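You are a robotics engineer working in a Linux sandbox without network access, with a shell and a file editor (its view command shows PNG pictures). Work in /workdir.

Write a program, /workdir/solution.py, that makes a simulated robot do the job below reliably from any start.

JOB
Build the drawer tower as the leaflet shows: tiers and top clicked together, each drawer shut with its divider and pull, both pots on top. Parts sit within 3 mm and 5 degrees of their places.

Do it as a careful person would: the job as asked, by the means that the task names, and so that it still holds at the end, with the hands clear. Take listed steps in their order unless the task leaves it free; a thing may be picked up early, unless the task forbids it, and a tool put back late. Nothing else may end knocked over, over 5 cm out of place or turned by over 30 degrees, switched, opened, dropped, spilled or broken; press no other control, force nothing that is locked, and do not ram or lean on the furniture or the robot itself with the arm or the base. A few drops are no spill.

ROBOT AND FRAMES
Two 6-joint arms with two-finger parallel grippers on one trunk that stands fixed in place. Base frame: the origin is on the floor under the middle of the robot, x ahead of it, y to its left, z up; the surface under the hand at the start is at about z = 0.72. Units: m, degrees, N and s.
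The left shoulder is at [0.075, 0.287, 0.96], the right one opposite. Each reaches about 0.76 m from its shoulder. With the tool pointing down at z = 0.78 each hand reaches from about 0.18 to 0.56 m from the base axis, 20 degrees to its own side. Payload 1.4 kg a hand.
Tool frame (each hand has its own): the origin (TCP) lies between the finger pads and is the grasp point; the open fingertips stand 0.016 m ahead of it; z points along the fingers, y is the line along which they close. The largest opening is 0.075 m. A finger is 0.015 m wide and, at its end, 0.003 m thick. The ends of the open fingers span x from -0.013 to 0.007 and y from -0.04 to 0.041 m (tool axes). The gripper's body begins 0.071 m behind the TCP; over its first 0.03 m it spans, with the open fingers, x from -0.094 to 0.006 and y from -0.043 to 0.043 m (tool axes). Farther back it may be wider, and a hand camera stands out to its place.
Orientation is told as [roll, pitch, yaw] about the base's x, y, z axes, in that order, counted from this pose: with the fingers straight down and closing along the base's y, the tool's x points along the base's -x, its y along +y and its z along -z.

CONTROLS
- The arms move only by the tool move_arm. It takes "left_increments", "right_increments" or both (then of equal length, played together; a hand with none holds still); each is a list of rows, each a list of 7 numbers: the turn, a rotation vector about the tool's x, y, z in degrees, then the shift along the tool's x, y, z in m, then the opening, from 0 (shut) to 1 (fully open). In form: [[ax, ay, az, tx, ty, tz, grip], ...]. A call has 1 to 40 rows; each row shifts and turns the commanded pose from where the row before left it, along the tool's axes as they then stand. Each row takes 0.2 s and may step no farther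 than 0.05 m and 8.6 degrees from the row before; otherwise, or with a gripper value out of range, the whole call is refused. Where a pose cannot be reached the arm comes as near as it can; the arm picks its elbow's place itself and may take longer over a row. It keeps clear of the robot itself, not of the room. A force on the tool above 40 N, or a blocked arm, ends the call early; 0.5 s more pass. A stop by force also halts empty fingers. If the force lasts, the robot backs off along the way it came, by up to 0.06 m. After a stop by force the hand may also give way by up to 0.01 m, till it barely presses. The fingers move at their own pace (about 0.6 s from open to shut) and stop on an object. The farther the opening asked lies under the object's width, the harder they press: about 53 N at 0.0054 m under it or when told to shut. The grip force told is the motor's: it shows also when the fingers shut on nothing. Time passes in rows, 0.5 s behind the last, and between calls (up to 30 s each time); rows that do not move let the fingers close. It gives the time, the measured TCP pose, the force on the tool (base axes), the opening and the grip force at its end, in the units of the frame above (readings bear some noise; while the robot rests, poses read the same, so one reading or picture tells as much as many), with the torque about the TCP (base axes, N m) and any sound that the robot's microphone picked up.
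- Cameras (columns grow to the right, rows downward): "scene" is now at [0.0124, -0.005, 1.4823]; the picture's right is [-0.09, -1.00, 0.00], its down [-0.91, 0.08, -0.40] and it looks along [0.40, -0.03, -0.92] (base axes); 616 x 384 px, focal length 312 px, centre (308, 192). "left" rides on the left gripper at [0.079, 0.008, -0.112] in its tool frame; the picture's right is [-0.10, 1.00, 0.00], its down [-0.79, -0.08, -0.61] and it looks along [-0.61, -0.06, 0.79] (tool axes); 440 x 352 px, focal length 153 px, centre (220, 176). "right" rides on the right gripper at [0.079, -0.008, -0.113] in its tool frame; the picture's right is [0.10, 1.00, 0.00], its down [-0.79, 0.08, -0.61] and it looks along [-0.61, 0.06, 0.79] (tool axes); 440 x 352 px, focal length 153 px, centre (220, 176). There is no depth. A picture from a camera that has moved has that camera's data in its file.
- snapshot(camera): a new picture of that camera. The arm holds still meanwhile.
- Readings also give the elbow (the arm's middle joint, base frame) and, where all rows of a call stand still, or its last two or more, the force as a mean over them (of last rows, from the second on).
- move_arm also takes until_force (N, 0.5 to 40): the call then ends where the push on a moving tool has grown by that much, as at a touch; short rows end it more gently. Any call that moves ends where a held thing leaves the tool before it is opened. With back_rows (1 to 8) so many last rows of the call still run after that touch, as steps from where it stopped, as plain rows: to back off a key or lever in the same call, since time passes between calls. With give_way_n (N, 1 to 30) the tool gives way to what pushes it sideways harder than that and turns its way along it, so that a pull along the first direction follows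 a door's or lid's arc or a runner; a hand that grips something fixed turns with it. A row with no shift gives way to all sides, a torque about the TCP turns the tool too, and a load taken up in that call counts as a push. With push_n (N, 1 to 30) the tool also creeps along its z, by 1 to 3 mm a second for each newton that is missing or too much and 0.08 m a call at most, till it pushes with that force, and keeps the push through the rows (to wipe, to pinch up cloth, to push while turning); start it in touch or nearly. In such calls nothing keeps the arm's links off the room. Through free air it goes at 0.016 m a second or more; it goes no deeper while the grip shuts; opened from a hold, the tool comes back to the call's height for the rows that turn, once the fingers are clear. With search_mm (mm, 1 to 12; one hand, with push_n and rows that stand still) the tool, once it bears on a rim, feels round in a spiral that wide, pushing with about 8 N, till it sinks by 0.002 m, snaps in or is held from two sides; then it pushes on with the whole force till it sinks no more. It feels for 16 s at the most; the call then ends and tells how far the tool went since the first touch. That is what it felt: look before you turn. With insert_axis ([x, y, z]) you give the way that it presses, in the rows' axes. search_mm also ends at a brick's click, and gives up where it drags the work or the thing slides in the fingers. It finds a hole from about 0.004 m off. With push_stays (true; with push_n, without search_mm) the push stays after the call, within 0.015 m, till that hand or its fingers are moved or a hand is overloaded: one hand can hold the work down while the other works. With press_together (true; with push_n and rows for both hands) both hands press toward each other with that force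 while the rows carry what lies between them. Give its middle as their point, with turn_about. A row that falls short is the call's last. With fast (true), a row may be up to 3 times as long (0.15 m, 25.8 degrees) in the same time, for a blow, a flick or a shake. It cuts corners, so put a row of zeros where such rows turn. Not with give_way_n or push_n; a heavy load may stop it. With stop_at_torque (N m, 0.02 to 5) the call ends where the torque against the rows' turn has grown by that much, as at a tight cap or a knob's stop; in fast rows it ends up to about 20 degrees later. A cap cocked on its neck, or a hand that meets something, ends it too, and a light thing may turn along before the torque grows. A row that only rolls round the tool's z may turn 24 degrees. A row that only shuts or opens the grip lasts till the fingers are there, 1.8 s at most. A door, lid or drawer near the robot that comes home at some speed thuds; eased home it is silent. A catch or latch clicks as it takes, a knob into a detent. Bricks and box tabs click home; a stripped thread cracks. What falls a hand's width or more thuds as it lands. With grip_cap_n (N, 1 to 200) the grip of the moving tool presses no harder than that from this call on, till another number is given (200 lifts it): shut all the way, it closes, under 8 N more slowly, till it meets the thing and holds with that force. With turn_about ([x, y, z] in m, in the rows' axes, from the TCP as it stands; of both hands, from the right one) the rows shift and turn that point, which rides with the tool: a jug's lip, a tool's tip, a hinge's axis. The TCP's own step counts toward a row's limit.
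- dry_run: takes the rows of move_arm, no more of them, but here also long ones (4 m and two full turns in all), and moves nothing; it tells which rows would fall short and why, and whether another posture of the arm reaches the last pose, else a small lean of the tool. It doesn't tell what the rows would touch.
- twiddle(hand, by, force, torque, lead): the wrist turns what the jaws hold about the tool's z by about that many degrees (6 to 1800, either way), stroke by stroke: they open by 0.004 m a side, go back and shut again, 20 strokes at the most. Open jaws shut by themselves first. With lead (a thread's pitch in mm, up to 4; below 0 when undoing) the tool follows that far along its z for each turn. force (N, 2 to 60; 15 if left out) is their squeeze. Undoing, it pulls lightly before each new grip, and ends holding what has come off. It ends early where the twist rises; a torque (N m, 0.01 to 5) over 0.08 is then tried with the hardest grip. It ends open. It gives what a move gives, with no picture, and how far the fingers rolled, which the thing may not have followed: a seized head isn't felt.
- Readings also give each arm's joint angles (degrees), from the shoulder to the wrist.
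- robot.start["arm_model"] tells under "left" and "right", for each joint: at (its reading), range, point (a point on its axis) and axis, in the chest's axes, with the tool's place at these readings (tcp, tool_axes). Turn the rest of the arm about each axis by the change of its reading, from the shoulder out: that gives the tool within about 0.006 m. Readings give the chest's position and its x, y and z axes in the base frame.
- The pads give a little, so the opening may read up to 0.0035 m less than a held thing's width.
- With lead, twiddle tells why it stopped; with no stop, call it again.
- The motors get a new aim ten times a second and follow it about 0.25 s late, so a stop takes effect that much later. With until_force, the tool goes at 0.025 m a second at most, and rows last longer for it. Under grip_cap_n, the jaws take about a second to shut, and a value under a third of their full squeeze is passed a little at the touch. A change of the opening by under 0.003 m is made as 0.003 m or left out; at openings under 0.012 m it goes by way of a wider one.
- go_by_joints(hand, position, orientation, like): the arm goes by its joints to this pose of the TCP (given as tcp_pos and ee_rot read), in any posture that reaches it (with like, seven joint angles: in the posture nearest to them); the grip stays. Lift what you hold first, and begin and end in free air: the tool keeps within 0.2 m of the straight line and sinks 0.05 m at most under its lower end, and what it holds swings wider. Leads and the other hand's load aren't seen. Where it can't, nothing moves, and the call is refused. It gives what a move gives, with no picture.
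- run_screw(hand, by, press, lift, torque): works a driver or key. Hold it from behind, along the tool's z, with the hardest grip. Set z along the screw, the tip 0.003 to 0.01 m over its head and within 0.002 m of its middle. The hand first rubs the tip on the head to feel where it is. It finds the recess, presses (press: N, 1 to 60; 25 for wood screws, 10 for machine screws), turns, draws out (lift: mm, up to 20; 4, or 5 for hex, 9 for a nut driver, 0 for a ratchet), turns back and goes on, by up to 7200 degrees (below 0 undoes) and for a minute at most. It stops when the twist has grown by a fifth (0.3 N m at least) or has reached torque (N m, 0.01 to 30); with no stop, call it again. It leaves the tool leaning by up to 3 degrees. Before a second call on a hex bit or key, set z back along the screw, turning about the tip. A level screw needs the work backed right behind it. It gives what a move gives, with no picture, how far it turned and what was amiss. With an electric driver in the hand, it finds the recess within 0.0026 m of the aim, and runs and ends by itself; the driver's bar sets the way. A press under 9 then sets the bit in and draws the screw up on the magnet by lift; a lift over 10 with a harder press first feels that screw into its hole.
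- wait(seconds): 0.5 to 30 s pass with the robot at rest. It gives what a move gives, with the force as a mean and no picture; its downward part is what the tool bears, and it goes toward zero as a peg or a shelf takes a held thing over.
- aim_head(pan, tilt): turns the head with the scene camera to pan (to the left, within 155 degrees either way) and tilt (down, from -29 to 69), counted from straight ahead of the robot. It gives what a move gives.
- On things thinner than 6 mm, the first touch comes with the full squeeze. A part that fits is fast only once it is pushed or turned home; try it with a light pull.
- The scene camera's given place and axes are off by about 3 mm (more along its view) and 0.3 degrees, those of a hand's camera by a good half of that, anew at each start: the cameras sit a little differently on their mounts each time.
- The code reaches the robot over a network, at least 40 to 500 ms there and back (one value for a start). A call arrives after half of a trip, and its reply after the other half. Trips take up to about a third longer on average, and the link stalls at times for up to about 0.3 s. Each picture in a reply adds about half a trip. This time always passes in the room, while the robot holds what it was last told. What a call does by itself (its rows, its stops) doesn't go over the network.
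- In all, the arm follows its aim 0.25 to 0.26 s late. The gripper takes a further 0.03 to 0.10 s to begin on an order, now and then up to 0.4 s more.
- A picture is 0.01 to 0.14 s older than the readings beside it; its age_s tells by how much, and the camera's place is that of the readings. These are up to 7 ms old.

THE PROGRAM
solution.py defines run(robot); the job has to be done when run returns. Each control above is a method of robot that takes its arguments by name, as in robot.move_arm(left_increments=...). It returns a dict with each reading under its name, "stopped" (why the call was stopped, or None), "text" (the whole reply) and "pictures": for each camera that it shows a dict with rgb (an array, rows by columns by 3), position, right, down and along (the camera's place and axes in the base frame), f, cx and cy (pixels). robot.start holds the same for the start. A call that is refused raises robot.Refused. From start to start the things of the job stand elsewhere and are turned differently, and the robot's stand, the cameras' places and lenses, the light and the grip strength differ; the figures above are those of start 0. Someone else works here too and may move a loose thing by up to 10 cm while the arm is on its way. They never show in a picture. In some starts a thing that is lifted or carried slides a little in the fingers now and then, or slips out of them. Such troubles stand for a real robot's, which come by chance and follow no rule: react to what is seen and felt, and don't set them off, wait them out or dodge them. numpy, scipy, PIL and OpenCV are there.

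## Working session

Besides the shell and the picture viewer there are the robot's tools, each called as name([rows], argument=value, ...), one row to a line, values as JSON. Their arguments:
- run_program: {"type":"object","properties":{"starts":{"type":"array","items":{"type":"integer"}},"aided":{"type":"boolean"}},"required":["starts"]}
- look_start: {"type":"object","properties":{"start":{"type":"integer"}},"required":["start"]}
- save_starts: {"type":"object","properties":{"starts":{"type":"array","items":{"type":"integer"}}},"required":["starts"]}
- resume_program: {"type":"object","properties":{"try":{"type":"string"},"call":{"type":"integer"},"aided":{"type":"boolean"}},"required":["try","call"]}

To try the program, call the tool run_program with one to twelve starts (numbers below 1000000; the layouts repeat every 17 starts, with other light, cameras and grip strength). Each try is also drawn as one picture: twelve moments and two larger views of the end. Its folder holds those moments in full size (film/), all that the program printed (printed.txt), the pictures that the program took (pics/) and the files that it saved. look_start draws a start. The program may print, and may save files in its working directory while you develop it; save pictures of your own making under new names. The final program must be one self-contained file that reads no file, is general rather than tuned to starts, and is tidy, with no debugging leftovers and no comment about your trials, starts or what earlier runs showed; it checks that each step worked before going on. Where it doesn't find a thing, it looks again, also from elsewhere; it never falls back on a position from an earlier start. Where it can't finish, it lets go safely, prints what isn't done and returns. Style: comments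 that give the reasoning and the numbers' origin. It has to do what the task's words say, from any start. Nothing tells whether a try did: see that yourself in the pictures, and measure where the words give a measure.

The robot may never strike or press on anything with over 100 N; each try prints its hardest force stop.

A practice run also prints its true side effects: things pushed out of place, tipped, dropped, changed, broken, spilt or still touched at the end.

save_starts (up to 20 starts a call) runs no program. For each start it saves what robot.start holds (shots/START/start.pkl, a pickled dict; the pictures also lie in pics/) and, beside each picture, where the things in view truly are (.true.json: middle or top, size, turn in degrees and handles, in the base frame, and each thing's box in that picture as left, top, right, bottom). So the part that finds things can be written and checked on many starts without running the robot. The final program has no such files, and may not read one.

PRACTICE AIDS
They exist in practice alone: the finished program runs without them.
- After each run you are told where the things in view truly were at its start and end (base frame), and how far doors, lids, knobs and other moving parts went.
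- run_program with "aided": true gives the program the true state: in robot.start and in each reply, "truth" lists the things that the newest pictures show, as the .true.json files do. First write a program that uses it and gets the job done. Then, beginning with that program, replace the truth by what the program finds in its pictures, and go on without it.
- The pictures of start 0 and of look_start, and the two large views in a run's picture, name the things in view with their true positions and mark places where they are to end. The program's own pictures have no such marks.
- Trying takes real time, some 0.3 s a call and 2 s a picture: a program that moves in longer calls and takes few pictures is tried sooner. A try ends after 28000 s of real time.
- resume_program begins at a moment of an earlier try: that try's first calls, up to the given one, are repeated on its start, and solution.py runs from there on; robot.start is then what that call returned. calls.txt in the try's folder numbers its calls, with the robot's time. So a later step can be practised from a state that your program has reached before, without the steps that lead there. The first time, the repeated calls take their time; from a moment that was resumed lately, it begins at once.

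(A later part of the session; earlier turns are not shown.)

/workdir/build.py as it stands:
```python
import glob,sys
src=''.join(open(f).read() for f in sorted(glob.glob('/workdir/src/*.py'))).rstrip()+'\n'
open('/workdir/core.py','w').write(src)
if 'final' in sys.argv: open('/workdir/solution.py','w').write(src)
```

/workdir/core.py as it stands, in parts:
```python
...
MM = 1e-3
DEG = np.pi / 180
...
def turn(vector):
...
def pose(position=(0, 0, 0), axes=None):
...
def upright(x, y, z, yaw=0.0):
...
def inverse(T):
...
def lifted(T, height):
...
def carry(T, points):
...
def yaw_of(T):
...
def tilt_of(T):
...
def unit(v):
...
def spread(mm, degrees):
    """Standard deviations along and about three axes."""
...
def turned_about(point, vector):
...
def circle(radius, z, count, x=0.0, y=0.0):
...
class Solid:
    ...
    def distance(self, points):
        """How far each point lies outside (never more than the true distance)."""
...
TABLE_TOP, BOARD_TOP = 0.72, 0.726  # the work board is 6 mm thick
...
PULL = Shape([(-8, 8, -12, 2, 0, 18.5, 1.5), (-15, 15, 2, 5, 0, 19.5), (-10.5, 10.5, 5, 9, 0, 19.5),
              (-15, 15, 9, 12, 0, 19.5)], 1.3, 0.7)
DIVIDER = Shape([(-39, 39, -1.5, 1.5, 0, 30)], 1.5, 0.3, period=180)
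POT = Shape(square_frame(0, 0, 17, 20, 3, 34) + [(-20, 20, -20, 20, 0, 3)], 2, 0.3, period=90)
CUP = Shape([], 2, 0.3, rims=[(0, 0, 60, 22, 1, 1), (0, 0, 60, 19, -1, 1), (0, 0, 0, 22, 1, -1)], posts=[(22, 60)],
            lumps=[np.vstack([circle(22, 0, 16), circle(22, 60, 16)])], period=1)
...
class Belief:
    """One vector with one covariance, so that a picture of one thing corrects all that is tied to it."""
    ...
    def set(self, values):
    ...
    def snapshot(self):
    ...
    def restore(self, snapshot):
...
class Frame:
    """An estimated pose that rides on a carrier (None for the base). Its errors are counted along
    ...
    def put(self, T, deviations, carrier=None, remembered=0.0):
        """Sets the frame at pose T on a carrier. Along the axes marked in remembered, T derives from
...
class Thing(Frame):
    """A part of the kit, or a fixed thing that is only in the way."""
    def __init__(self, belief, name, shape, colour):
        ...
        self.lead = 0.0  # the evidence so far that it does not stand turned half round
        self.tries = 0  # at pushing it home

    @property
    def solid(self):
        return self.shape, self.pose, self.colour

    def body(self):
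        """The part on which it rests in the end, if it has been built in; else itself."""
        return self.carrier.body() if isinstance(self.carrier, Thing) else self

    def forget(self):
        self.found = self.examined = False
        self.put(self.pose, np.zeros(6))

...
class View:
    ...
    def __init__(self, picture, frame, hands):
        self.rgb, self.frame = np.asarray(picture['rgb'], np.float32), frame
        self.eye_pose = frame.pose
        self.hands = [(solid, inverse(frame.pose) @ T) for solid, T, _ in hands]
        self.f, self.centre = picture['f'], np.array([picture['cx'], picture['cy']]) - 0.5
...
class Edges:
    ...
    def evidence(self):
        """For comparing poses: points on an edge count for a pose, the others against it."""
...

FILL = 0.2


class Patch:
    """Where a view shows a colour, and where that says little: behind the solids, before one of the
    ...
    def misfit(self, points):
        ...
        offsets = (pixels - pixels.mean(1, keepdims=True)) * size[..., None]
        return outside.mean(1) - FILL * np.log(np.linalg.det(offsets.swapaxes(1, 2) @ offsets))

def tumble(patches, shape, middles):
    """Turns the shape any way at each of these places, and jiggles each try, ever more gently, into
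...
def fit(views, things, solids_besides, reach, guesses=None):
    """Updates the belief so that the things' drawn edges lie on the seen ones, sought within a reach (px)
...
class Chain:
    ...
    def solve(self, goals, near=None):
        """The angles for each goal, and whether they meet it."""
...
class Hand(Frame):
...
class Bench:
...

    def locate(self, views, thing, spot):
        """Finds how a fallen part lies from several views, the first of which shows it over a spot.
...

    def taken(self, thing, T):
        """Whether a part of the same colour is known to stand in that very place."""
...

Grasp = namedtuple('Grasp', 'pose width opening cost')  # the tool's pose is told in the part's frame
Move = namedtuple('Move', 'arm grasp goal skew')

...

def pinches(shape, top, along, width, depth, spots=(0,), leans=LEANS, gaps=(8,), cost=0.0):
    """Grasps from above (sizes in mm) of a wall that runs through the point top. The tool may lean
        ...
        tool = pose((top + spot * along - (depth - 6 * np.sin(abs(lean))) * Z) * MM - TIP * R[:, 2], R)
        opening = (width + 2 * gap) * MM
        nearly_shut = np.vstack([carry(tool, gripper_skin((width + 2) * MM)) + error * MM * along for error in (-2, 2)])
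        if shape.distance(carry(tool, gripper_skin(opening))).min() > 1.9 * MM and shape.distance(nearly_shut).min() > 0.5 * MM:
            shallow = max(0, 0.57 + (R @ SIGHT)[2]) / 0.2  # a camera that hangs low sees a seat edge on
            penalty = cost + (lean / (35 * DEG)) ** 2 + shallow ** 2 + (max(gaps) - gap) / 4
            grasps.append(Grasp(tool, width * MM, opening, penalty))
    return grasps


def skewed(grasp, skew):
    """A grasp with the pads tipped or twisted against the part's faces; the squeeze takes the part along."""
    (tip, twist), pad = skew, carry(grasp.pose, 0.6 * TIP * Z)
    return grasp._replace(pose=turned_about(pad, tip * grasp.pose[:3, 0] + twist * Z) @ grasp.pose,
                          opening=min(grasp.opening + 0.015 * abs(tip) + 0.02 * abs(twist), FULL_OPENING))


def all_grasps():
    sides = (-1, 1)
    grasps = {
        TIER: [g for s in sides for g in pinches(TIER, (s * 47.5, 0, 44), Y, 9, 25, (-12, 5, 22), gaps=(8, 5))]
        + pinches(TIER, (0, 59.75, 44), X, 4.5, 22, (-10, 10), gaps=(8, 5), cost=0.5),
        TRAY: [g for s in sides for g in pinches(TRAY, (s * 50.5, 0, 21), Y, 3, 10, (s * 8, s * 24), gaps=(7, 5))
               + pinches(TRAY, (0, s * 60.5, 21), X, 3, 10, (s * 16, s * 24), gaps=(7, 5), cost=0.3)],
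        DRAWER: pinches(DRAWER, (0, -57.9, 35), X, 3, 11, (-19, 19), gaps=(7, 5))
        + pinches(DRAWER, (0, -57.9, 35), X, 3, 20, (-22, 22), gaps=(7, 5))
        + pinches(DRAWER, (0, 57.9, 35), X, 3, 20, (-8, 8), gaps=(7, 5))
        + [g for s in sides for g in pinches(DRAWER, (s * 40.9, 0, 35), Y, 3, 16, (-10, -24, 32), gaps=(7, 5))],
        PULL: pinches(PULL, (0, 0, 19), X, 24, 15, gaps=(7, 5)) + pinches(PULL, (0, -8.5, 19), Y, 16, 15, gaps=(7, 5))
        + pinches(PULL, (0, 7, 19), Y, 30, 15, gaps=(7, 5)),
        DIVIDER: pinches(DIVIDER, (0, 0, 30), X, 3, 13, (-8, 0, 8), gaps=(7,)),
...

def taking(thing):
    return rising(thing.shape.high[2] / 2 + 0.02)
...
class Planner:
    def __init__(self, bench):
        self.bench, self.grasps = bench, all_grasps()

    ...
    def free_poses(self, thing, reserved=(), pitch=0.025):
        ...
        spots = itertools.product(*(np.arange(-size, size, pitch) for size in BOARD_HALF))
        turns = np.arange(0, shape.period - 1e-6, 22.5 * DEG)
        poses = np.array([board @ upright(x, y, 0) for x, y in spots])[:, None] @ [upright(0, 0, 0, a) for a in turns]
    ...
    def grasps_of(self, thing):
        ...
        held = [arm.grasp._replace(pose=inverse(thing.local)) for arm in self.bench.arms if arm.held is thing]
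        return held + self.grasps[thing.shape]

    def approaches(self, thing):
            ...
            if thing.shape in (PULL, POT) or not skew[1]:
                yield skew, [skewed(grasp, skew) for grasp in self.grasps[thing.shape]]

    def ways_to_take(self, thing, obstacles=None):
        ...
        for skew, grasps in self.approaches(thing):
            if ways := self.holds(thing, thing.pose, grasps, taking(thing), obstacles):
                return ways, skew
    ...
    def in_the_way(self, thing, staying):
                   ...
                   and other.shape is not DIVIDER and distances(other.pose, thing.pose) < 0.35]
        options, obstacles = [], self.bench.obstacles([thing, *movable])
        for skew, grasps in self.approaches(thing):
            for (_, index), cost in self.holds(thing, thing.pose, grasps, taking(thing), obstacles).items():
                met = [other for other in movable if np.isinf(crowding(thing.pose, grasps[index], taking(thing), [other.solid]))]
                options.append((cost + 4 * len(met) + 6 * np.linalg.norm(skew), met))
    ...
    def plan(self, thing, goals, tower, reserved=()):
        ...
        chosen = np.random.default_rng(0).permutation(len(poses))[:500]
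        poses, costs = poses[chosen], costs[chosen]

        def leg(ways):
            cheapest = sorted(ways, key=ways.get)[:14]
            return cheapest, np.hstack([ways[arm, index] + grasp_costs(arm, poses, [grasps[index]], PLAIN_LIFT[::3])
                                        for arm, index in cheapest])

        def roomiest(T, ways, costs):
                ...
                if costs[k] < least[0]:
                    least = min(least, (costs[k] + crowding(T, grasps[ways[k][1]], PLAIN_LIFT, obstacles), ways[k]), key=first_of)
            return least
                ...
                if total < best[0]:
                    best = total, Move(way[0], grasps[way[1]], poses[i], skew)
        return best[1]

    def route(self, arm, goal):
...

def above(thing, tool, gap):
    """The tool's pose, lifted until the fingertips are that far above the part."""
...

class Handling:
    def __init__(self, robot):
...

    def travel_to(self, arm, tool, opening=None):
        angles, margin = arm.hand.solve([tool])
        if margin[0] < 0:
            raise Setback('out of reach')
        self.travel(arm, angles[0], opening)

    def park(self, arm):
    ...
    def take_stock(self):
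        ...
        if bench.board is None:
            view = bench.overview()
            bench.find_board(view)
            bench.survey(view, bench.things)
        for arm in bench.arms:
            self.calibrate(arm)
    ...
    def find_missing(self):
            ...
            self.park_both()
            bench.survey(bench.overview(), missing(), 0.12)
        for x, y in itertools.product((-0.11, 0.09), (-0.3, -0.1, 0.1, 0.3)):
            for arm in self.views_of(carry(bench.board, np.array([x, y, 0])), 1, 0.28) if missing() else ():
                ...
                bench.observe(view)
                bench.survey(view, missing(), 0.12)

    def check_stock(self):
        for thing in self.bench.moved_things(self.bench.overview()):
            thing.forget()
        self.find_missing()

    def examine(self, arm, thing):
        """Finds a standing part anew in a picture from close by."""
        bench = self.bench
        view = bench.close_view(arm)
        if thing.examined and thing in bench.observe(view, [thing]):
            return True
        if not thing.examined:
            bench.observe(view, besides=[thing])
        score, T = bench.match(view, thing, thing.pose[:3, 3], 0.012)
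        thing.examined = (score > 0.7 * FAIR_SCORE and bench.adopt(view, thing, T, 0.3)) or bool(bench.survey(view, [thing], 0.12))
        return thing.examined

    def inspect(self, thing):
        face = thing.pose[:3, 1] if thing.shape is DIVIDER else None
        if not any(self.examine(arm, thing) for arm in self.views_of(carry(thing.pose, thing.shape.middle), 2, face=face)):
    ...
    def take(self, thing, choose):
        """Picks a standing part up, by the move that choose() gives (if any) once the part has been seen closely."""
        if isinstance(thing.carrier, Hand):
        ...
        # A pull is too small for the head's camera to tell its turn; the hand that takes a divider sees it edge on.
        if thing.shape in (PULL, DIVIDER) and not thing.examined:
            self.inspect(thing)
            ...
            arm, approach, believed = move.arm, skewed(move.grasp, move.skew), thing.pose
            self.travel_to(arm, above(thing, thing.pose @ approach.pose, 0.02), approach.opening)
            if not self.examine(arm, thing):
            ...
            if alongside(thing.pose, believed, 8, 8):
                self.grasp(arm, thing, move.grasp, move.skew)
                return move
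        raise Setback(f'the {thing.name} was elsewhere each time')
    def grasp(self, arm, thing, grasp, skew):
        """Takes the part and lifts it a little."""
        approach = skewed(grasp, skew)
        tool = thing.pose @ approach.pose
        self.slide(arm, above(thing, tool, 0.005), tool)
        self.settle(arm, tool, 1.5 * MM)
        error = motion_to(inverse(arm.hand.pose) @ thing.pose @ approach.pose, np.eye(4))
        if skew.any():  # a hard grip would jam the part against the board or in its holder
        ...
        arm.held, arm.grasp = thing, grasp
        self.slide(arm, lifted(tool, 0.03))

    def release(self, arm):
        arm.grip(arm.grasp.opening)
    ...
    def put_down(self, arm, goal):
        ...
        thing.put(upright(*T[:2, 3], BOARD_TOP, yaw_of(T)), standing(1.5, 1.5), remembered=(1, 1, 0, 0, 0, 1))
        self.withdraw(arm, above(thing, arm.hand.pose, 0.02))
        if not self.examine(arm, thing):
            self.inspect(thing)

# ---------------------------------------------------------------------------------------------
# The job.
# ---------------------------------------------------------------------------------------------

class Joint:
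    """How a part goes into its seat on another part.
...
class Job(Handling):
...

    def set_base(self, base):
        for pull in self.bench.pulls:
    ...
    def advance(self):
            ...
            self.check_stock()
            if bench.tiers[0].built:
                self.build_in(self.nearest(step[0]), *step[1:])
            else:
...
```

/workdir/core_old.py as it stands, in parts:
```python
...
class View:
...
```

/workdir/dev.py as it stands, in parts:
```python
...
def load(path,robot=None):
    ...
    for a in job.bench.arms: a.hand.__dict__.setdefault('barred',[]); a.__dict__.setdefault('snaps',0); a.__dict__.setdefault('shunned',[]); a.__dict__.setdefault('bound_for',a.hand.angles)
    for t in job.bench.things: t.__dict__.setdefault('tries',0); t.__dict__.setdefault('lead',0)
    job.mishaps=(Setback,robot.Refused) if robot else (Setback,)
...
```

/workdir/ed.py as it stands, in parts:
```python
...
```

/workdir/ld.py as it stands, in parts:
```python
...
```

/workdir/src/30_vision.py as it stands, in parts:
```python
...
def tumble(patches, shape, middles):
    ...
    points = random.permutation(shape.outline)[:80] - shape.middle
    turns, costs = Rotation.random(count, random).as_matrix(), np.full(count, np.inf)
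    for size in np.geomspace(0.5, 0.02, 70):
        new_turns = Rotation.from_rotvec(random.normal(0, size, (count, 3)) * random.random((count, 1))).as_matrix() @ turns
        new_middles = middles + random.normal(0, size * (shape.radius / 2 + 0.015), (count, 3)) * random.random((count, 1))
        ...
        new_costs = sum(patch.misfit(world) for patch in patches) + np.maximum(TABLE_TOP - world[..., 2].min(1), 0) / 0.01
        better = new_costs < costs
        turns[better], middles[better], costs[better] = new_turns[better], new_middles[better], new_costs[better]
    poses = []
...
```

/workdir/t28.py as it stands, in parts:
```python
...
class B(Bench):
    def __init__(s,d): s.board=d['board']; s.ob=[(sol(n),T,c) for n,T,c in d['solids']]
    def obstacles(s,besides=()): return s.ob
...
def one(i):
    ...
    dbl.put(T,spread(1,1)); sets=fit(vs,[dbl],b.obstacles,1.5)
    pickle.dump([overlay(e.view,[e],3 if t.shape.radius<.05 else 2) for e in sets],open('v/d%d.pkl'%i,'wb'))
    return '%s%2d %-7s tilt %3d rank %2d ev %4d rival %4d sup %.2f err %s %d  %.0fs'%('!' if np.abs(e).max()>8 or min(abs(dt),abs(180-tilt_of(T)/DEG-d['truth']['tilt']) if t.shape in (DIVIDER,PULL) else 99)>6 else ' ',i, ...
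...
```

```bash
cd /workdir && cp -r src src_046 && cat > e1.py <<'EOF'
from ed import sub
# belief
sub('25','''        self.tries = 0  # at pushing it home
''','''        self.tries = 0  # at pushing it home
        self.losses = 0  # how often its place was not known; from the second time on, it may have fallen
''')
sub('25','''    def body(self):''','''    @property
    def fallen(self):
        """Whether it is loose and does not stand on the board."""
        return self.found and not self.carrier and (tilt_of(self.pose) > DEG or abs(self.pose[2, 3] - BOARD_TOP) > MM)

    def body(self):''')
sub('25','''    def forget(self):
        self.found = self.examined = False
''','''    def forget(self, dropped=False):
        self.found = self.examined = False
        self.losses += 2 if dropped else 1
''')
# vision
sub('30','''FILL = 0.2


class Patch''','''class Patch''')
sub('30','''        return outside.mean(1) - FILL * np.log(np.linalg.det(offsets.swapaxes(1, 2) @ offsets))''',
'''        # Without the second term, a flat part would always fit best edge on.
        return outside.mean(1) - 0.2 * np.log(np.linalg.det(offsets.swapaxes(1, 2) @ offsets))''')
sub('30','''        self.eye_pose = frame.pose
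''','')
# bench
s=open('src/50_bench.py').read()
a=s.index('    def locate('); b=s.index('    def taken(')
s=s[:a]+'''    def locate(self, thing, sightings, middles):
        """Finds how a part lies whose middle is near one of these points, from several views, each with
        its camera's pose. The cameras have moved on since, so this is worked out in a belief of its own."""
        scratch, shape, others = Belief(), thing.shape, self.obstacles([thing])
        double, views = Thing(scratch, thing.name, shape, thing.colour), [view for view, _ in sightings]
        for view, T in sightings:
            view.frame = Frame(scratch, T, spread(0.7, 0.2))
        scratch.set(scratch.values)
        before, results = scratch.snapshot(), []
        for T in tumble([Patch(view, thing.colour, others, self.off_board) for view in views], shape, middles):
            scratch.restore(before)
            double.put(T, spread(5, 10))
            sets = fit(views, [double], lambda _: others, 6)
            hits = np.concatenate([np.zeros(0), *(edges.hits()[edges.border] for edges in sets)])
            results.append((sum(edges.evidence() for edges in sets), hits.sum() / max(len(hits), 60), double.pose))
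        _, support, T = max(results, key=first_of)
        if support < GOOD_SUPPORT:
            return
        if shape in (PULL, DIVIDER) and T[2, 2] < 0:  # these are the same upside down
            T = T @ turned_about(shape.middle, np.array([0, np.pi, 0]))
        if shape is CUP:  # it is turned so that one of its grasps is level
            T = T @ upright(0, 0, 0, np.arctan2(T[2, 0], -T[2, 1]))
        if tilt_of(T) < 5 * DEG and abs(T[2, 3] - BOARD_TOP) < 4 * MM:
            thing.put(upright(*T[:2, 3], BOARD_TOP, yaw_of(T)), standing(3, 3))
        else:
            thing.put(T, spread(1.5, 2))
        thing.found, thing.lead = True, 0.0

'''+s[b:]
open('src/50_bench.py','w').write(s)
# planner
sub('60',"""Grasp = namedtuple('Grasp', 'pose width opening cost')  # the tool's pose is told in the part's frame
""","""# A grasp tells the tool's pose in the part's frame, and how much deeper the fingertips then feel for the board.
Grasp = namedtuple('Grasp', 'pose width opening cost feel', defaults=[0.0])
""")
sub('60','''def pinches(shape''','''def admits(shape, grasp, along):
    """Whether the gripper keeps off the part, open, and also nearly shut and 2 mm off along the pads."""
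    nearly_shut = carry(grasp.pose, gripper_skin(grasp.width + 2 * MM))
    return shape.distance(carry(grasp.pose, gripper_skin(grasp.opening))).min() > 1.9 * MM \\
        and all(shape.distance(nearly_shut + error * MM * along).min() > 0.5 * MM for error in (-2, 2))


def pinches(shape''')
sub('60','''        opening = (width + 2 * gap) * MM
        nearly_shut = np.vstack([carry(tool, gripper_skin((width + 2) * MM)) + error * MM * along for error in (-2, 2)])
        if shape.distance(carry(tool, gripper_skin(opening))).min() > 1.9 * MM and shape.distance(nearly_shut).min() > 0.5 * MM:
            shallow = max(0, 0.57 + (R @ SIGHT)[2]) / 0.2  # a camera that hangs low sees a seat edge on
            penalty = cost + (lean / (35 * DEG)) ** 2 + shallow ** 2 + (max(gaps) - gap) / 4
            grasps.append(Grasp(tool, width * MM, opening, penalty))
    return grasps
''','''        shallow = max(0, 0.57 + (R @ SIGHT)[2]) / 0.2  # a camera that hangs low sees a seat edge on
        penalty = cost + (lean / (35 * DEG)) ** 2 + shallow ** 2 + (max(gaps) - gap) / 4
        grasps.append(Grasp(tool, width * MM, (width + 2 * gap) * MM, penalty))
    return [grasp for grasp in grasps if admits(shape, grasp, along)]


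def all_round(shape, middle, closing, width, beyond, feel=0):
    """Grasps of a fallen part from any side, the fingertips so far beyond a middle (sizes in mm).
    The nearer one is to a grasp from above, the better the part can be stood up with it."""
    grasps = []
    for angle, y in itertools.product(np.arange(0, 360, 10) * DEG, (closing, -closing)):
        z = turn(angle * closing) @ np.roll(closing, 1)
        tool = pose((middle + beyond * z) * MM - TIP * z, np.c_[np.cross(y, z), y, z])
        grasps.append(Grasp(tool, width * MM, (width + 14) * MM, 2 + np.arccos(-z[2]) / (10 * DEG), feel * MM))
    return [grasp for grasp in grasps if admits(shape, grasp, grasp.pose[:3, 0])]


def set_down(shape, grasp):
    """How a part is let go, counted from standing. If the hand would have to lean too far to stand it
    up, it is let go tipped and falls onto its base or a side; with a finger under it, it is laid flat."""
    lean = np.arccos(np.clip(-grasp.pose[2, 2], -1, 1))
    if lean < 46 * DEG:
        return np.eye(4)
    R = turn((lean - 35 * DEG * (not grasp.feel)) * unit(np.cross(Z, grasp.pose[:3, 2])))
    return pose(np.r_[-R[:2] @ shape.middle, -(shape.outline @ R[2]).min()], R)
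''')
sub('60','''def all_grasps():
    sides = (-1, 1)
    grasps = {
''','''def all_grasps():
    sides = (-1, 1)
    return {
''')
sub('60','''    }
    return grasps
''','''    }


def fallen_grasps():
    """A divider that lies flat is taken by its long edges near one end, which leaves room for the other hand."""
    return {
        PULL: all_round(PULL, (0, 0, 9.75), Y, 24, 6) + all_round(PULL, (0, -8.5, 9.75), X, 16, 3),
        DIVIDER: [g for x in (-32, 32) for g in all_round(DIVIDER, (x, 0, 15), Z, 30, -2, feel=7)
                  if g.pose[0, 0] * x < 0 and abs(g.pose[1, 2]) > 0.9],
        POT: all_round(POT, (0, 0, 17), X, 40, 4) + all_round(POT, (0, 0, 17), Y, 40, 4),
        CUP: all_round(CUP, (0, 0, 30), X, 44, 8),
    }
''')
sub('60','''def taking(thing):''','''def on_board(thing):
    """A part that has fallen beside the board is planned for as if it lay as high as the others."""
    return lifted(thing.pose, max(0, BOARD_TOP - carry(thing.pose, thing.shape.outline)[:, 2].min()))


def taking(thing):''')
sub('60','self.bench, self.grasps = bench, all_grasps()','self.bench, self.grasps, self.fallen_grasps = bench, all_grasps(), fallen_grasps()')
sub('60','turns = np.arange(0, shape.period - 1e-6, 22.5 * DEG)','turns = np.arange(16) * 22.5 * DEG')
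sub('60','return held + self.grasps[thing.shape]','return held + self.grasps[thing.shape] + self.fallen_grasps.get(thing.shape, []) * bool(thing.fallen)')
sub('60','for grasp in self.grasps[thing.shape]]','for grasp in self.grasps_of(thing)]')
sub('60','if ways := self.holds(thing, thing.pose, grasps','if ways := self.holds(thing, on_board(thing), grasps')
sub('60','''        options, obstacles = [], self.bench.obstacles([thing, *movable])
''','''        options, obstacles, T = [], self.bench.obstacles([thing, *movable]), on_board(thing)
''')
sub('60','in self.holds(thing, thing.pose, grasps, taking(thing), obstacles).items()','in self.holds(thing, T, grasps, taking(thing), obstacles).items()')
sub('60','np.isinf(crowding(thing.pose, grasps[index]','np.isinf(crowding(T, grasps[index]')
sub('60','''        def leg(ways):
            cheapest = sorted(ways, key=ways.get)[:14]
            return cheapest, np.hstack([ways[arm, index] + grasp_costs(arm, poses, [grasps[index]], PLAIN_LIFT[::3])
''','''        laid = [grasp._replace(pose=set_down(thing.shape, grasp) @ grasp.pose) for grasp in grasps]

        def leg(ways):
            cheapest = sorted(ways, key=ways.get)[:14]
            return cheapest, np.hstack([ways[arm, index] + grasp_costs(arm, poses, [laid[index]], PLAIN_LIFT[::3])
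''')
sub('60','''        poses, costs = poses[chosen], costs[chosen]

''','''        poses, costs = poses[chosen], costs[chosen]
''')
sub('60','crowding(T, grasps[ways[k][1]], PLAIN_LIFT','crowding(T, laid[ways[k][1]], PLAIN_LIFT')
sub('60','''                    best = total, Move(way[0], grasps[way[1]], poses[i], skew)
        return best[1]
''','''                    grasp = grasps[way[1]]
                    best = total, Move(way[0], grasp, poses[i] @ set_down(thing.shape, grasp), skew)
        return best[1]

    def meeting(self, giver, taker):
        """A pose in the air for the divider in one hand, and the grasp with which the other takes it there."""
        held, obstacles = self.grasps_of(giver.held)[0], self.bench.obstacles([giver.held])
        grasps = [grasp for grasp in self.grasps[DIVIDER] if grasp.pose[0, 0] * held.pose[0, 3] > 0.99 * abs(held.pose[0, 3])
                  and abs(grasp.pose[0, 3] - held.pose[0, 3]) > 0.03]
        poses = [pose((x, y, z), turn(yaw * Z) @ turn(roll * X)) for x, y, z, yaw, roll in itertools.product(
            (0.3, 0.38), (-0.08, 0, 0.08), (0.9, 0.97), np.arange(24) * 15 * DEG, np.radians([-60, -45, -30, 30, 45, 60]))]
        costs = grasp_costs(giver, poses, [held], PLAIN_LIFT[:1]) + grasp_costs(taker, poses, grasps, PLAIN_LIFT[::3])
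        for i, k in zip(*np.unravel_index(np.argsort(costs, None), costs.shape)):
            if np.isfinite(costs[i, k]) and all(clearance(carry(poses[i] @ grasp.pose, gripper_skin(grasp.opening)), obstacles) > 0.025
                                                for grasp in (held, grasps[k])):
                return poses[i], grasps[k]
        return None, None
''')
# handling
sub('70','''class Handling:''','''def short_of(thing, tool, gap):
    """Where the way into a grasp begins: over a part that stands, and back along the fingers from one that is tilted."""
    return above(thing, tool, gap) if tilt_of(thing.pose) < 8 * DEG else tool @ pose(-(0.025 + gap) * Z)


class Handling:''')
sub('70','''    def travel_to(self, arm, tool, opening=None):
        angles, margin = arm.hand.solve([tool])
        if margin[0] < 0:
            raise Setback('out of reach')
        self.travel(arm, angles[0], opening)
''','''    def travel_to(self, arm, tool, opening=None):
        self.travel(arm, angles_for(arm, tool), opening)
''')
sub('70','''def above(thing''','''def angles_for(arm, tool):
    angles, margin = arm.hand.solve([tool])
    if margin[0] < 0:
        raise Setback('out of reach')
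    return angles[0]


def above(thing''')
sub('70','''            bench.survey(bench.overview(), missing(), 0.12)
''','''            view = bench.overview()
            bench.survey(view, [thing for thing in missing() if thing.losses < 2], 0.12)  # from afar, a fallen part may seem to stand
            self.find_fallen(view, missing())
''')
sub('70','''                bench.survey(view, missing(), 0.12)

''','''                bench.survey(view, missing(), 0.12)
                self.find_fallen(view, missing())
        for thing in missing():
            thing.forget()

    def find_fallen(self, view, things):
        """Looks from three sides at the blobs of their colours that a view shows. A blob may also be
        something that lies higher, and so nearer to the camera."""
        bench, eye = self.bench, view.eye
        for thing, spots in [(thing, bench.seeds(view, thing, 0.12)[:2]) for thing in things if thing.losses > 1]:
            while spots and not thing.found:
                spot, sightings = spots.pop(0), []
                for face in (X, Y, Z):
                    for arm in self.views_of(spot, 1, 0.17 + 1.5 * thing.shape.radius, face):
                        close_view = bench.close_view(arm)
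                        bench.observe(close_view)
                        sightings.append((close_view, arm.camera.pose))
                if len(sightings) > 1:
                    bench.locate(thing, sightings, spot + np.linspace(0, 0.07, 1500)[:, None] * unit(eye - spot))

''')
sub('70','''        """Finds a standing part anew in a picture from close by."""
        bench = self.bench
        view = bench.close_view(arm)
''','''        """Finds a loose part anew in a picture from close by."""
        bench = self.bench
        view = bench.close_view(arm)
        if thing.fallen:
            return thing in bench.observe(view, [thing])
''')
sub('70','''        """Picks a standing part up,''','''        """Picks a loose part up,''')
sub('70','''        if thing.shape in (PULL, DIVIDER) and not thing.examined:''','''        if thing.shape in (PULL, DIVIDER) and not thing.examined and not thing.fallen:''')
sub('70','self.travel_to(arm, above(thing, thing.pose @ approach.pose, 0.02), approach.opening)','self.travel_to(arm, short_of(thing, thing.pose @ approach.pose, 0.02), approach.opening)')
sub('70','''                self.grasp(arm, thing, move.grasp, move.skew)
''','''                tool = self.grasp(arm, thing, move.grasp, move.skew)
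                self.slide(arm, lifted(tool, 0.03))
''')
sub('70','''        """Takes the part and lifts it a little."""
''','''        """Gets hold of the part. Returns the tool's pose at which it did."""
''')
sub('70','''        self.slide(arm, above(thing, tool, 0.005), tool)
        self.settle(arm, tool, 1.5 * MM)
''','''        self.slide(arm, short_of(thing, tool, 0.005), tool)
        self.settle(arm, tool, 1.5 * MM)
        if grasp.feel:
            self.slide(arm, tool @ pose(grasp.feel * Z), pace=0.003, free=False)
''')
sub('70','''        self.slide(arm, lifted(tool, 0.03))

    def release''','''        return tool

    def hand_over(self, giver):
        thing, taker = giver.held, next(arm for arm in self.bench.arms if arm is not giver)
        T, grasp = self.planner.meeting(giver, taker)
        if T is None:
            raise Setback('the hands have no room to meet')
        self.travel_to(giver, T @ inverse(thing.local))
        self.watch(giver)
        self.parked.discard(taker)
        taker.bound_for = angles_for(taker, short_of(thing, thing.pose @ grasp.pose, 0.03))
        self.go(taker, taker.bound_for, grasp.opening)
        self.look(taker, [thing])
        self.grasp(taker, thing, grasp, SKEWS[0])
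        self.release(giver)
        self.withdraw(giver, giver.hand.pose @ pose(-0.05 * Z))
        self.park(giver)
        self.watch(taker)

    def release''')
sub('70','''            thing.forget()
            raise Setback(f'the {thing.name} has slipped out')''','''            thing.forget(dropped=True)
            raise Setback(f'the {thing.name} has slipped out')''')
sub('70','''        self.withdraw(arm, above(thing, arm.hand.pose, 0.02))
        if not self.examine(arm, thing):
            self.inspect(thing)
''','''        self.withdraw(arm, above(thing, arm.hand.pose, 0.02))
        if tilt_of(goal) > DEG:
            thing.forget(dropped=True)
            self.find_missing()
        elif not self.examine(arm, thing):
            self.inspect(thing)
        if thing.fallen or not thing.found:
            raise Setback(f'the {thing.name} does not stand yet')
''')
# job
sub('80','''    def set_base(self, base):''','''    def rescue(self, thing):
        """Stands a fallen part up. A divider would only just stand, so it stays in a hand instead."""
        move = self.fetch(thing, [])
        if thing.shape is not DIVIDER:
            self.put_down(move.arm, move.goal)
        elif move.grasp.feel:
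            self.hand_over(move.arm)

    def set_base(self, base):''')
sub('80','''            if bench.tiers[0].built:
                self.build_in''','''            fallen = [thing for thing in bench.loose() if thing.fallen and (thing.shape is not DIVIDER or thing in step[0])]
            if fallen:
                self.rescue(fallen[0])
            elif bench.tiers[0].built:
                self.build_in''')
sub('80','''            thing.forget()
        else:
            thing.built''','''            thing.forget(dropped=True)
        else:
            thing.built''')
sub('dev.py',"t.__dict__.setdefault('lead',0)","t.__dict__.setdefault('lead',0); t.__dict__.setdefault('losses',0)")
EOF
python3 e1.py && python3 build.py && python3 -c "
from core import *
import time; t=time.time(); g=all_grasps(); print(time.time()-t,[len(v) for v in g.values()]); t=time.time(); g=fallen_grasps(); print(time.time()-t,[len(v) for v in g.values()])
import importlib.util,sys
sp=importlib.util.spec_from_file_location('o','sol_042.py'); o=importlib.util.module_from_spec(sp); sp.loader.exec_module(o); print([len(v) for v in o.all_grasps().values()])
"; cat t24.py
```

```text
0.5475356578826904 [172, 28, 174, 66, 42, 56, 224]
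0.11853265762329102 [100, 20, 144, 72]
[172, 28, 174, 66, 42, 56, 224]
# the job on paper: t24.py layouts [seed]
from t4 import *
import core
from multiprocessing import Pool
class Paper(Job):
    def __init__(s,b): s.bench=b; s.planner=Planner(b); s.site=None; s.log=[]; s.parked=set()
    def inspect(s,t): t.examined=True
    def take(s,t,choose):
        m=choose()
        if m:
            s.now=t; s.log.append('%s:%s%s'%(t.name.split()[-1][:3] if t.shape is not TIER else t.name[:3],m.arm.side[0].upper(),'~%d,%d'%tuple((m.skew/DEG).round()) if m.skew.any() else ''))
            if t.shape is PULL and m.goal[2,3]>.73 and abs(k:=skid(m.arm,m.goal@m.grasp.pose)@m.goal[:3,0])>.3: s.log[-1]+='(%.1f)'%k
        return m
    def put_down(s,arm,goal): s.now.put(goal,standing(1,1)); s.log[-1]+='v'
def shuffle(b,rng):
    for t in b.things:
        if t.shape is DIVIDER: continue
        for k in range(30):
            T=upright(*(t.pose[:2,3]+rng.normal(0,.015,2)),BOARD_TOP,rng.uniform(0,7))
            if clearance(carry(T,t.shape.outline)+1e-2*Z,b.obstacles([t]))>.009 and min(s.distance(carry(inverse(P),carry(T,t.shape.outline))).min() for s,P,_ in b.obstacles([t]))>.012 and b.off_board(T[:3,3])<-.015 and T[0,3]>.186: t.put(T,standing(1,1)); break
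def one(a):
    s,seed=a; b=true_bench(s); t0=time.time()
    if seed: shuffle(b,np.random.default_rng(seed*100+s))
    b.fixed+=[(HOLDER,d.pose,'wood') for d in b.dividers]
    j=Paper(b); j.choose_site()
    try:
        j.set_base(b.tiers[0]); j.log.append('|')
        while (step:=j.next_step()):
            things,c,joint=step; t=j.nearest(things); seat=c.pose@joint.seat
            j.fetch(t,[(T,joint.stages(c,side)) for T in alike(t,seat) for side in (1,-1)]); t.put(seat,joint.play,c); t.built=True
        for p in b.pulls: j.pushes(p,.02)
        ok='ok'
    except Setback as e: ok='FAIL %s'%e; pickle.dump(j.bench.things[0].pose,open('/dev/null','wb'))
    return '%d/%d %s %.0fs %s'%(s,seed,ok,time.time()-t0,' '.join(l for l in j.log if l[-1] not in 'RL' or ok!='ok' and l is j.log[-1]))
if __name__=='__main__':
    for r in Pool(2).imap(one,[(s,k) for k in eval(sys.argv[2]) for s in eval(sys.argv[1])]): print(r,flush=True)
```

```bash
cd /workdir && cat > t29.py <<'EOF'
from ld import *
from t28 import B,views_of
from multiprocessing import Pool
import sys
def one(i):
    d=D[i]; b=B(d); vs=views_of(d); bel=Belief(); t=Thing(bel,d['name'],sol(d['shape']),d['colour']); bel.set(bel.values); t0=time.time()
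    c=np.array(d['truth']['centre']); spot=c-unit(vs[0].eye-c)*min(.06,c[2]-BOARD_TOP-t.shape.middle[2]*.9)+np.random.default_rng(i).normal(0,.15*t.shape.radius,3)*(1,1,0)
    mid=spot+np.linspace(0,.07,1500)[:,None]*unit(vs[0].eye-spot)
    b.locate(t,[(v,v.frame.pose) for v in vs[1:]],mid); T=t.pose
    e=(carry(T,t.shape.middle)-c)/MM; tt=d['truth']['tilt']
    if t.shape in (DIVIDER,PULL): tt=min(tt,180-tt)
    dt=tilt_of(T)/DEG-tt
    bad=not t.found or np.abs(e).max()>8 or abs(dt)>6
    return i,T if t.found else None,'%s%2d %-7s tilt %3d found %d err %s %d  %.0fs'%('!' if bad else ' ',i,d['shape'],tt,t.found,e.round().astype(int),dt,time.time()-t0)
if __name__=='__main__':
    out={}
    for i,T,r in Pool(2).imap(one,eval(sys.argv[1])):
        out[i]=T
        if r[0]=='!' or 'all' in sys.argv: print(r,flush=True)
    pickle.dump(out,open('t29.pkl','wb'))
EOF
time python3 t29.py 'range(50)'; ls runs/04[0-6]*/ck_s3.pkl | head -3
```

```text
! 3 DIVIDER tilt  90 found 1 err [ 3  1 -3] -8  3s
! 5 PULL    tilt   0 found 1 err [-3 -1  1] 7  5s
! 6 PULL    tilt   0 found 1 err [ 3 -2  1] 23  5s
!17 DIVIDER tilt  90 found 1 err [-4 -1 -1] -9  4s
!18 PULL    tilt   0 found 1 err [-3 -1  1] 7  5s
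!29 DRAWER  tilt   0 found 1 err [-191   50   20] 149  5s
!32 CUP     tilt  61 found 1 err [4 6 0] 57  6s
!34 DIVIDER tilt  36 found 0 err [-347   45 -752] -36  3s
!41 TIER    tilt   0 found 0 err [-478 -220 -726] 0  5s
!49 TIER    tilt  10 found 0 err [-499  -72 -737] -10  5s
runs/040_start236/ck_s3.pkl
runs/040_start238/ck_s3.pkl
runs/040_start240/ck_s3.pkl
real	2m10.609s
user	4m2.366s
sys	0m12.667s
```

```bash
cd /workdir && python3 - <<'EOF'
from ed import sub
sub('70','bench, eye = self.bench, view.eye\n','bench, eye = self.bench, view.frame.pose\n')
sub('70','spot, sightings = spots.pop(0), []','spot, sightings = spots.pop(0), [(view, eye)]')
sub('70','if len(sightings) > 1:','if len(sightings) > 2:')
sub('70','unit(eye - spot)','unit(eye[:3, 3] - spot)')
sub('t29.py','vs[1:]','vs')
EOF
python3 build.py; time python3 t29.py 'range(50)'
```

```text
!17 DIVIDER tilt  90 found 1 err [-4 -1 -1] -9  4s
!29 DRAWER  tilt   0 found 0 err [-288  384 -726] 0  6s
!34 DIVIDER tilt  36 found 0 err [-347   45 -752] -36  4s
!41 TIER    tilt   0 found 0 err [-478 -220 -726] 0  7s
!49 TIER    tilt  10 found 0 err [-499  -72 -737] -10  6s
real	2m28.025s
user	4m35.901s
sys	0m15.367s
```

```bash
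cd /workdir && cat > t30.py <<'EOF'
from t29 import *
import core
core.GOOD_SUPPORT=-1
def two(i):
    i,T,r=one(i); d=D[i]; b=B(d); vs=views_of(d); bel=Belief(); t=Thing(bel,d['name'],sol(d['shape']),d['colour'])
    for v in vs: v.frame=Frame(bel,v.frame.pose,spread(.7,.2))
    bel.set(bel.values); t.put(T,spread(1,1)); sets=fit(vs,[t],b.obstacles,1.5)
    pickle.dump([overlay(e.view,[e],3 if t.shape.radius<.05 else 2) for e in sets],open('v/d%d.pkl'%i,'wb'))
    return r+' '+' '.join('%d/%.2f'%(e.border.sum(),e.support()) for e in sets)
for r in Pool(2).imap(two,eval(sys.argv[1])): print(r)
EOF
python3 t30.py '[29,34,41,49]'; python3 sd.py 29,34,41,49 260 6
```

```text
!29 DRAWER  tilt   0 found 1 err [-211   59   32] 152  7s 
!34 DIVIDER tilt  36 found 1 err [ 22  34 -40] 43  3s 
!41 TIER    tilt   0 found 1 err [-107   25    6] 5  6s 49/0.47 55/0.64 39/0.38 36/0.36
!49 TIER    tilt  10 found 1 err [-30 111 -11] 18  5s 89/0.65 65/0.23 15/0.07 1/0.00
```

View /workdir/v/a.png

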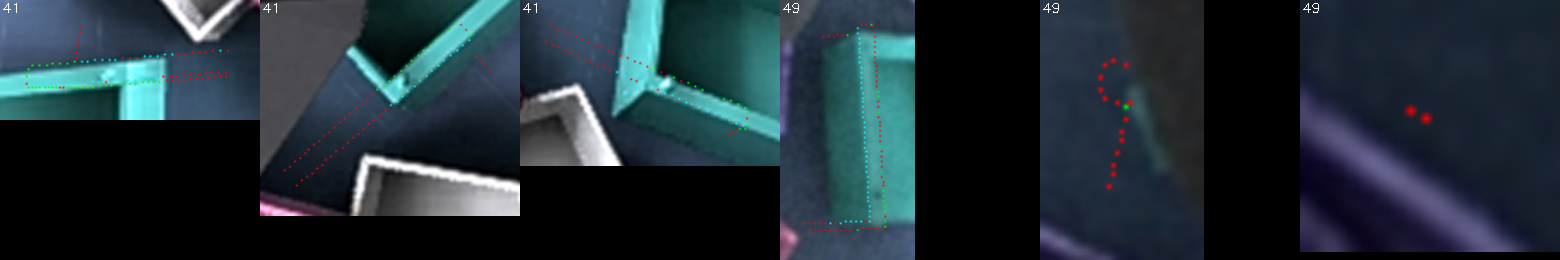

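```bash
cd /workdir && cat > t31.py <<'EOF'
from t29 import *
for i in eval(sys.argv[1]):
    d=D[i]; b=B(d); vs=views_of(d); sh=sol(d['shape']); x=d['truth']; c=np.array(x['centre'])
    print(i,d['run'],x['centre'],x['yaw'],x['tilt'],[(n,(T[:3,3]-c).round(3)) for n,T,col in d['solids'] if np.linalg.norm(T[:3,3]-c)<.09])
EOF
python3 t31.py '[29,34,41,49,17]'
```

```text
29 045:7 [0.288, -0.384, 0.743] 0.0 0 []
34 045:8 [0.347, -0.045, 0.767] 147.0 36 [('TIER', array([-0.004,  0.005, -0.041])), ('DRAWER', array([-0.006,  0.004, -0.034])), ('DIVIDER', array([ 0.003,  0.012, -0.03 ])), ('PULL', array([-0.052, -0.042, -0.019])), ('LEAFLET', array([ 0.066, -0.031, -0.041])), ('HEAP0', array([-0.032, -0.018,  0.003]))]
41 045:8 [0.478, 0.22, 0.751] 128.0 0 [('HEAP1', array([-0.015,  0.02 ,  0.032]))]
49 045:9 [0.499, 0.072, 0.762] -62.0 10 [('LEAFLET', array([-0.046, -0.052, -0.036])), ('HEAP1', array([-0.01 ,  0.005,  0.014]))]
17 045:6 [0.379, -0.17, 0.727] 19.0 90 [('CUP', array([-0.018, -0.08 , -0.001]))]
```

```bash
cd /workdir && python3 - <<'EOF'
from t29 import *
d=D[29]; vs=views_of(d); ims=[]
for v in vs:
    im=np.clip(v.rgb[:,:,::-1]*1.3,0,255).astype(np.uint8).copy(); u=v.project(np.array(d['truth']['centre'])).astype(int); cv2.circle(im,tuple(u),3,(0,0,255)); ims.append(im[:352,-440:])
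ims+=[np.dstack([(v.share['grey']*255).astype(np.uint8)]*3)[:352,-440:] for v in vs]
sheet([cv2.resize(i,None,fx=.7,fy=.7) for i in ims],4,'v/a.png')
EOF
```

```text
(no output)
```

View /workdir/v/a.png

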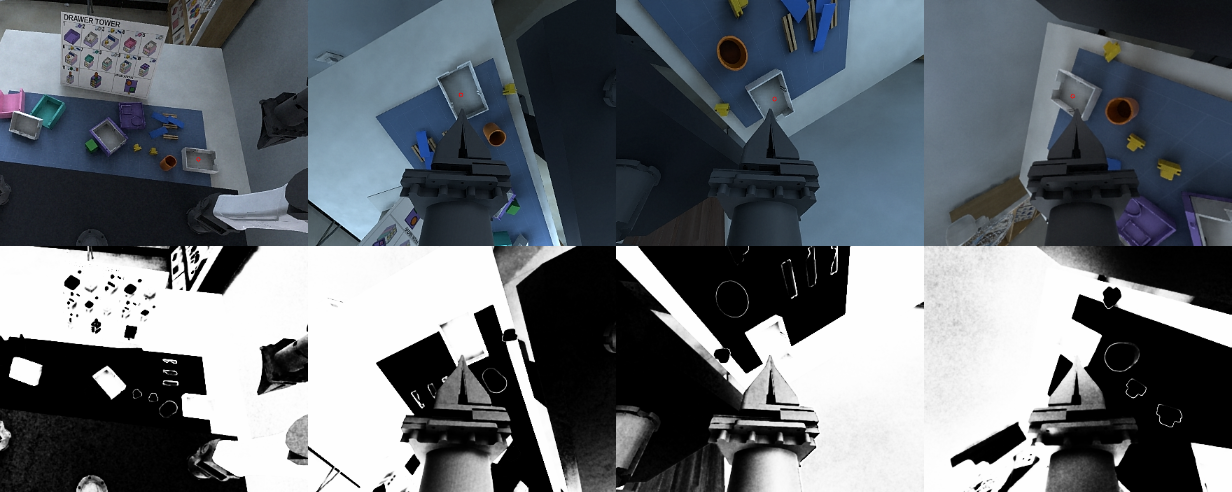

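```bash
cd /workdir && python3 - <<'EOF'
from ed import sub
sub('30','''    turns, costs = Rotation.random(count, random).as_matrix(), np.full(count, np.inf)
''','''    turns, costs = Rotation.random(count, random).as_matrix(), np.full(count, np.inf)
    starts, middles = middles, middles.copy()
''')
sub('30','''        better = new_costs < costs
''','''        better = (new_costs < costs) & (np.linalg.norm(new_middles - starts, axis=1) < 0.7 * shape.radius + 0.015)
''')
sub('t29.py',"s.board=","s.board=") if 0 else None
sub('t28.py',"s.ob=[(sol(n),T,c) for n,T,c in d['solids']]","s.ob=[(sol(n),T,c) for n,T,c in d['solids'] if not n.startswith('HEAP') or np.linalg.norm(T[:3,3]-d['truth']['centre'])>.06]")
EOF
python3 build.py; time python3 t29.py 'range(50)'
cat > t32.py <<'EOF'
from ld import *
from t28 import B
from dev import load
from multiprocessing import Pool
import sys
P=pickle.load(open('t29.pkl','rb'))
j=load('runs/040_start236/ck_s3.pkl'); b=j.bench
def one(i):
    d=D[i]; t0=time.time(); t=next(t for t in b.things if t.shape is sol(d['shape']) and not t.built); t.put(P[i],spread(1,1))
    if not t.fallen: return ''
    ob=[o for o in B(d).ob if o[0] not in (core.HEAP0,core.HEAP1)]; b.obstacles=lambda besides=():list(ob); b.board=d['board']
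    m=j.planner.plan(t,[],(SITE,j.site,None))
    s='%2d %-7s tilt %3d z %2d '%(i,d['shape'],tilt_of(t.pose)/DEG,(d['truth']['centre'][2]-BOARD_TOP)/MM)
    if m is None: return s+'NONE ways %d'%len(j.planner.ways_to_take(t)[0])
    s+='%s lean %d feel %d skew %s down %d'%(m.arm.side,np.arccos(-m.grasp.pose[2,2])/DEG,m.grasp.feel/MM,m.skew/DEG,tilt_of(m.goal)/DEG)
    if m.grasp.feel:
        m.arm.held,m.arm.grasp=t,m.grasp; t.put(m.arm.hand.pose@inverse(m.grasp.pose),spread(1,1),m.arm.hand)
        T,g=j.planner.meeting(m.arm,[a for a in b.arms if a is not m.arm][0]); m.arm.held=None
        s+=' NO MEETING' if T is None else ' meet %s %s'%(T[:3,3],g.pose[:3,3])
    return s+' %.0fs'%(time.time()-t0)
if __name__=='__main__':
    for r in Pool(2).imap(one,[i for i in eval(sys.argv[1]) if P.get(i) is not None]):
        if r: print(r,flush=True)
EOF
python3 t32.py 'range(50)'
```

```text
! 6 PULL    tilt   0 found 1 err [ 2 -2  2] 66  6s
!17 DIVIDER tilt  90 found 1 err [-4 -1 -1] -9  5s
!34 DIVIDER tilt  36 found 0 err [-347   45 -752] -36  3s
!41 TIER    tilt   0 found 0 err [-478 -220 -726] 0  7s
!49 TIER    tilt  10 found 0 err [-499  -72 -737] -10  7s
 2 DIVIDER tilt  89 z  1 right lean 90 feel 7 skew [0. 0.] down 90 meet [ 0.3  -0.08  0.9 ] [0.    0.    0.033] 1s
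 3 DIVIDER tilt  84 z  1 NONE ways 0
 4 DIVIDER tilt  57 z 70 left lean 14 feel 0 skew [-24.   0.] down 0 1s
 6 PULL    tilt  66 z 10 right lean 42 feel 0 skew [0. 0.] down 0 2s
 7 DIVIDER tilt  80 z 28 left lean 90 feel 7 skew [0. 0.] down 90 meet [0.3  0.   0.97] [0.    0.    0.033] 1s
 9 DIVIDER tilt  85 z 17 right lean 90 feel 7 skew [0. 0.] down 90 meet [ 0.3  -0.08  0.9 ] [-0.008  0.     0.033] 1s
12 TIER    tilt  18 z 49 left lean 0 feel 0 skew [0. 0.] down 0 1s
13 DRAWER  tilt  36 z 50 left lean 0 feel 0 skew [0. 0.] down 0 1s
15 DIVIDER tilt  87 z 12 NONE ways 0
16 DIVIDER tilt  72 z  6 NONE ways 0
17 DIVIDER tilt  80 z  1 right lean 90 feel 7 skew [0. 0.] down 90 meet [0.3  0.08 0.9 ] [0.    0.    0.033] 1s
22 TIER    tilt  32 z 64 left lean 0 feel 0 skew [0. 0.] down 0 1s
24 DIVIDER tilt  83 z  8 right lean 90 feel 7 skew [0. 0.] down 90 meet [0.3  0.08 0.9 ] [-0.008  0.     0.033] 0s
25 POT     tilt  88 z 20 left lean 70 feel 0 skew [0. 0.] down 35 0s
26 DIVIDER tilt  82 z  6 right lean 90 feel 7 skew [0. 0.] down 90 meet [0.3 0.  0.9] [0.008 0.    0.033] 1s
27 DIVIDER tilt  87 z 12 right lean 90 feel 7 skew [0. 0.] down 90 meet [ 0.3  -0.08  0.9 ] [0.    0.    0.033] 1s
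28 DRAWER  tilt  34 z 38 left lean 0 feel 0 skew [0. 0.] down 0 1s
32 CUP     tilt  61 z 44 right lean 42 feel 0 skew [0. 0.] down 0 1s
36 POT     tilt  91 z 20 right lean 42 feel 0 skew [0. 0.] down 0 2s
37 TIER    tilt  25 z 57 left lean 0 feel 0 skew [0. 0.] down 0 1s
38 DRAWER  tilt  19 z 40 right lean 0 feel 0 skew [0. 0.] down 0 1s
39 DRAWER  tilt  27 z 43 left lean 0 feel 0 skew [0. 0.] down 0 1s
40 TRAY    tilt   0 z 19 right lean 0 feel 0 skew [0. 0.] down 0 0s
42 POT     tilt   2 z 28 left lean 14 feel 0 skew [0. 0.] down 0 1s
43 DIVIDER tilt  89 z  1 right lean 90 feel 7 skew [0. 0.] down 90 meet [0.38 0.   0.97] [-0.008  0.     0.033] 1s
44 DIVIDER tilt  86 z 29 left lean 90 feel 7 skew [0. 0.] down 90 meet [0.38 0.08 0.9 ] [-0.008  0.     0.033] 1s
45 DIVIDER tilt  89 z  1 right lean 90 feel 7 skew [0. 0.] down 90 meet [0.3 0.  0.9] [-0.008  0.     0.033] 0s
46 TIER    tilt  19 z 50 left lean 14 feel 0 skew [0. 0.] down 0 1s
47 TRAY    tilt  44 z 44 left lean 0 feel 0 skew [0. 0.] down 0 0s
real	2m38.038s
user	4m55.223s
sys	0m16.124s
```

```bash
cd /workdir && python3 t30.py '[41,49,34,3,15,16]'; python3 sd.py 41,49,34,3,15,16 240 6; python3 t31.py '[3,15,16]'
```

```text
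!41 TIER    tilt   0 found 1 err [-109    7   20] 165  7s 87/0.31 87/0.15 21/0.19 79/0.33
!49 TIER    tilt  10 found 1 err [-35  78   3] 17  6s 92/0.33 49/0.76 45/0.07 6/0.00
!34 DIVIDER tilt  36 found 1 err [ 30  21 -40] 45  4s 
  3 DIVIDER tilt  90 found 1 err [2 1 0] -5  4s 89/0.96 75/1.00 92/0.99 78/1.00
 15 DIVIDER tilt  90 found 1 err [-4 -2 -2] -2  4s 111/0.95 143/0.97 106/0.95 102/0.93
 16 DIVIDER tilt  71 found 1 err [-4 -1  0] 1  4s 142/0.93 121/1.00 148/0.97 132/0.98
3 044:3 [0.454, -0.376, 0.727] -90.0 90 [('DIVIDER', array([-0.017, -0.005, -0.001])), ('DIVIDER', array([ 0.085, -0.004, -0.001])), ('HOLDER', array([-0.017, -0.005, -0.001])), ('HOLDER', array([ 0.035, -0.004, -0.001])), ('HOLDER', array([ 0.085, -0.003, -0.001]))]
15 045:6 [0.355, -0.023, 0.738] -169.0 90 [('TIER', array([-0.004, -0.006, -0.012])), ('DRAWER', array([-0.005, -0.008, -0.005])), ('PULL', array([-0.051, -0.054,  0.01 ])), ('LEAFLET', array([ 0.05 ,  0.008, -0.012]))]
16 045:6 [0.492, -0.252, 0.732] -51.0 71 [('DIVIDER', array([-0.056, -0.062, -0.006])), ('HOLDER', array([-0.004, -0.06 , -0.006])), ('HOLDER', array([ 0.049, -0.058, -0.006])), ('HOLDER', array([-0.056, -0.062, -0.006]))]
```

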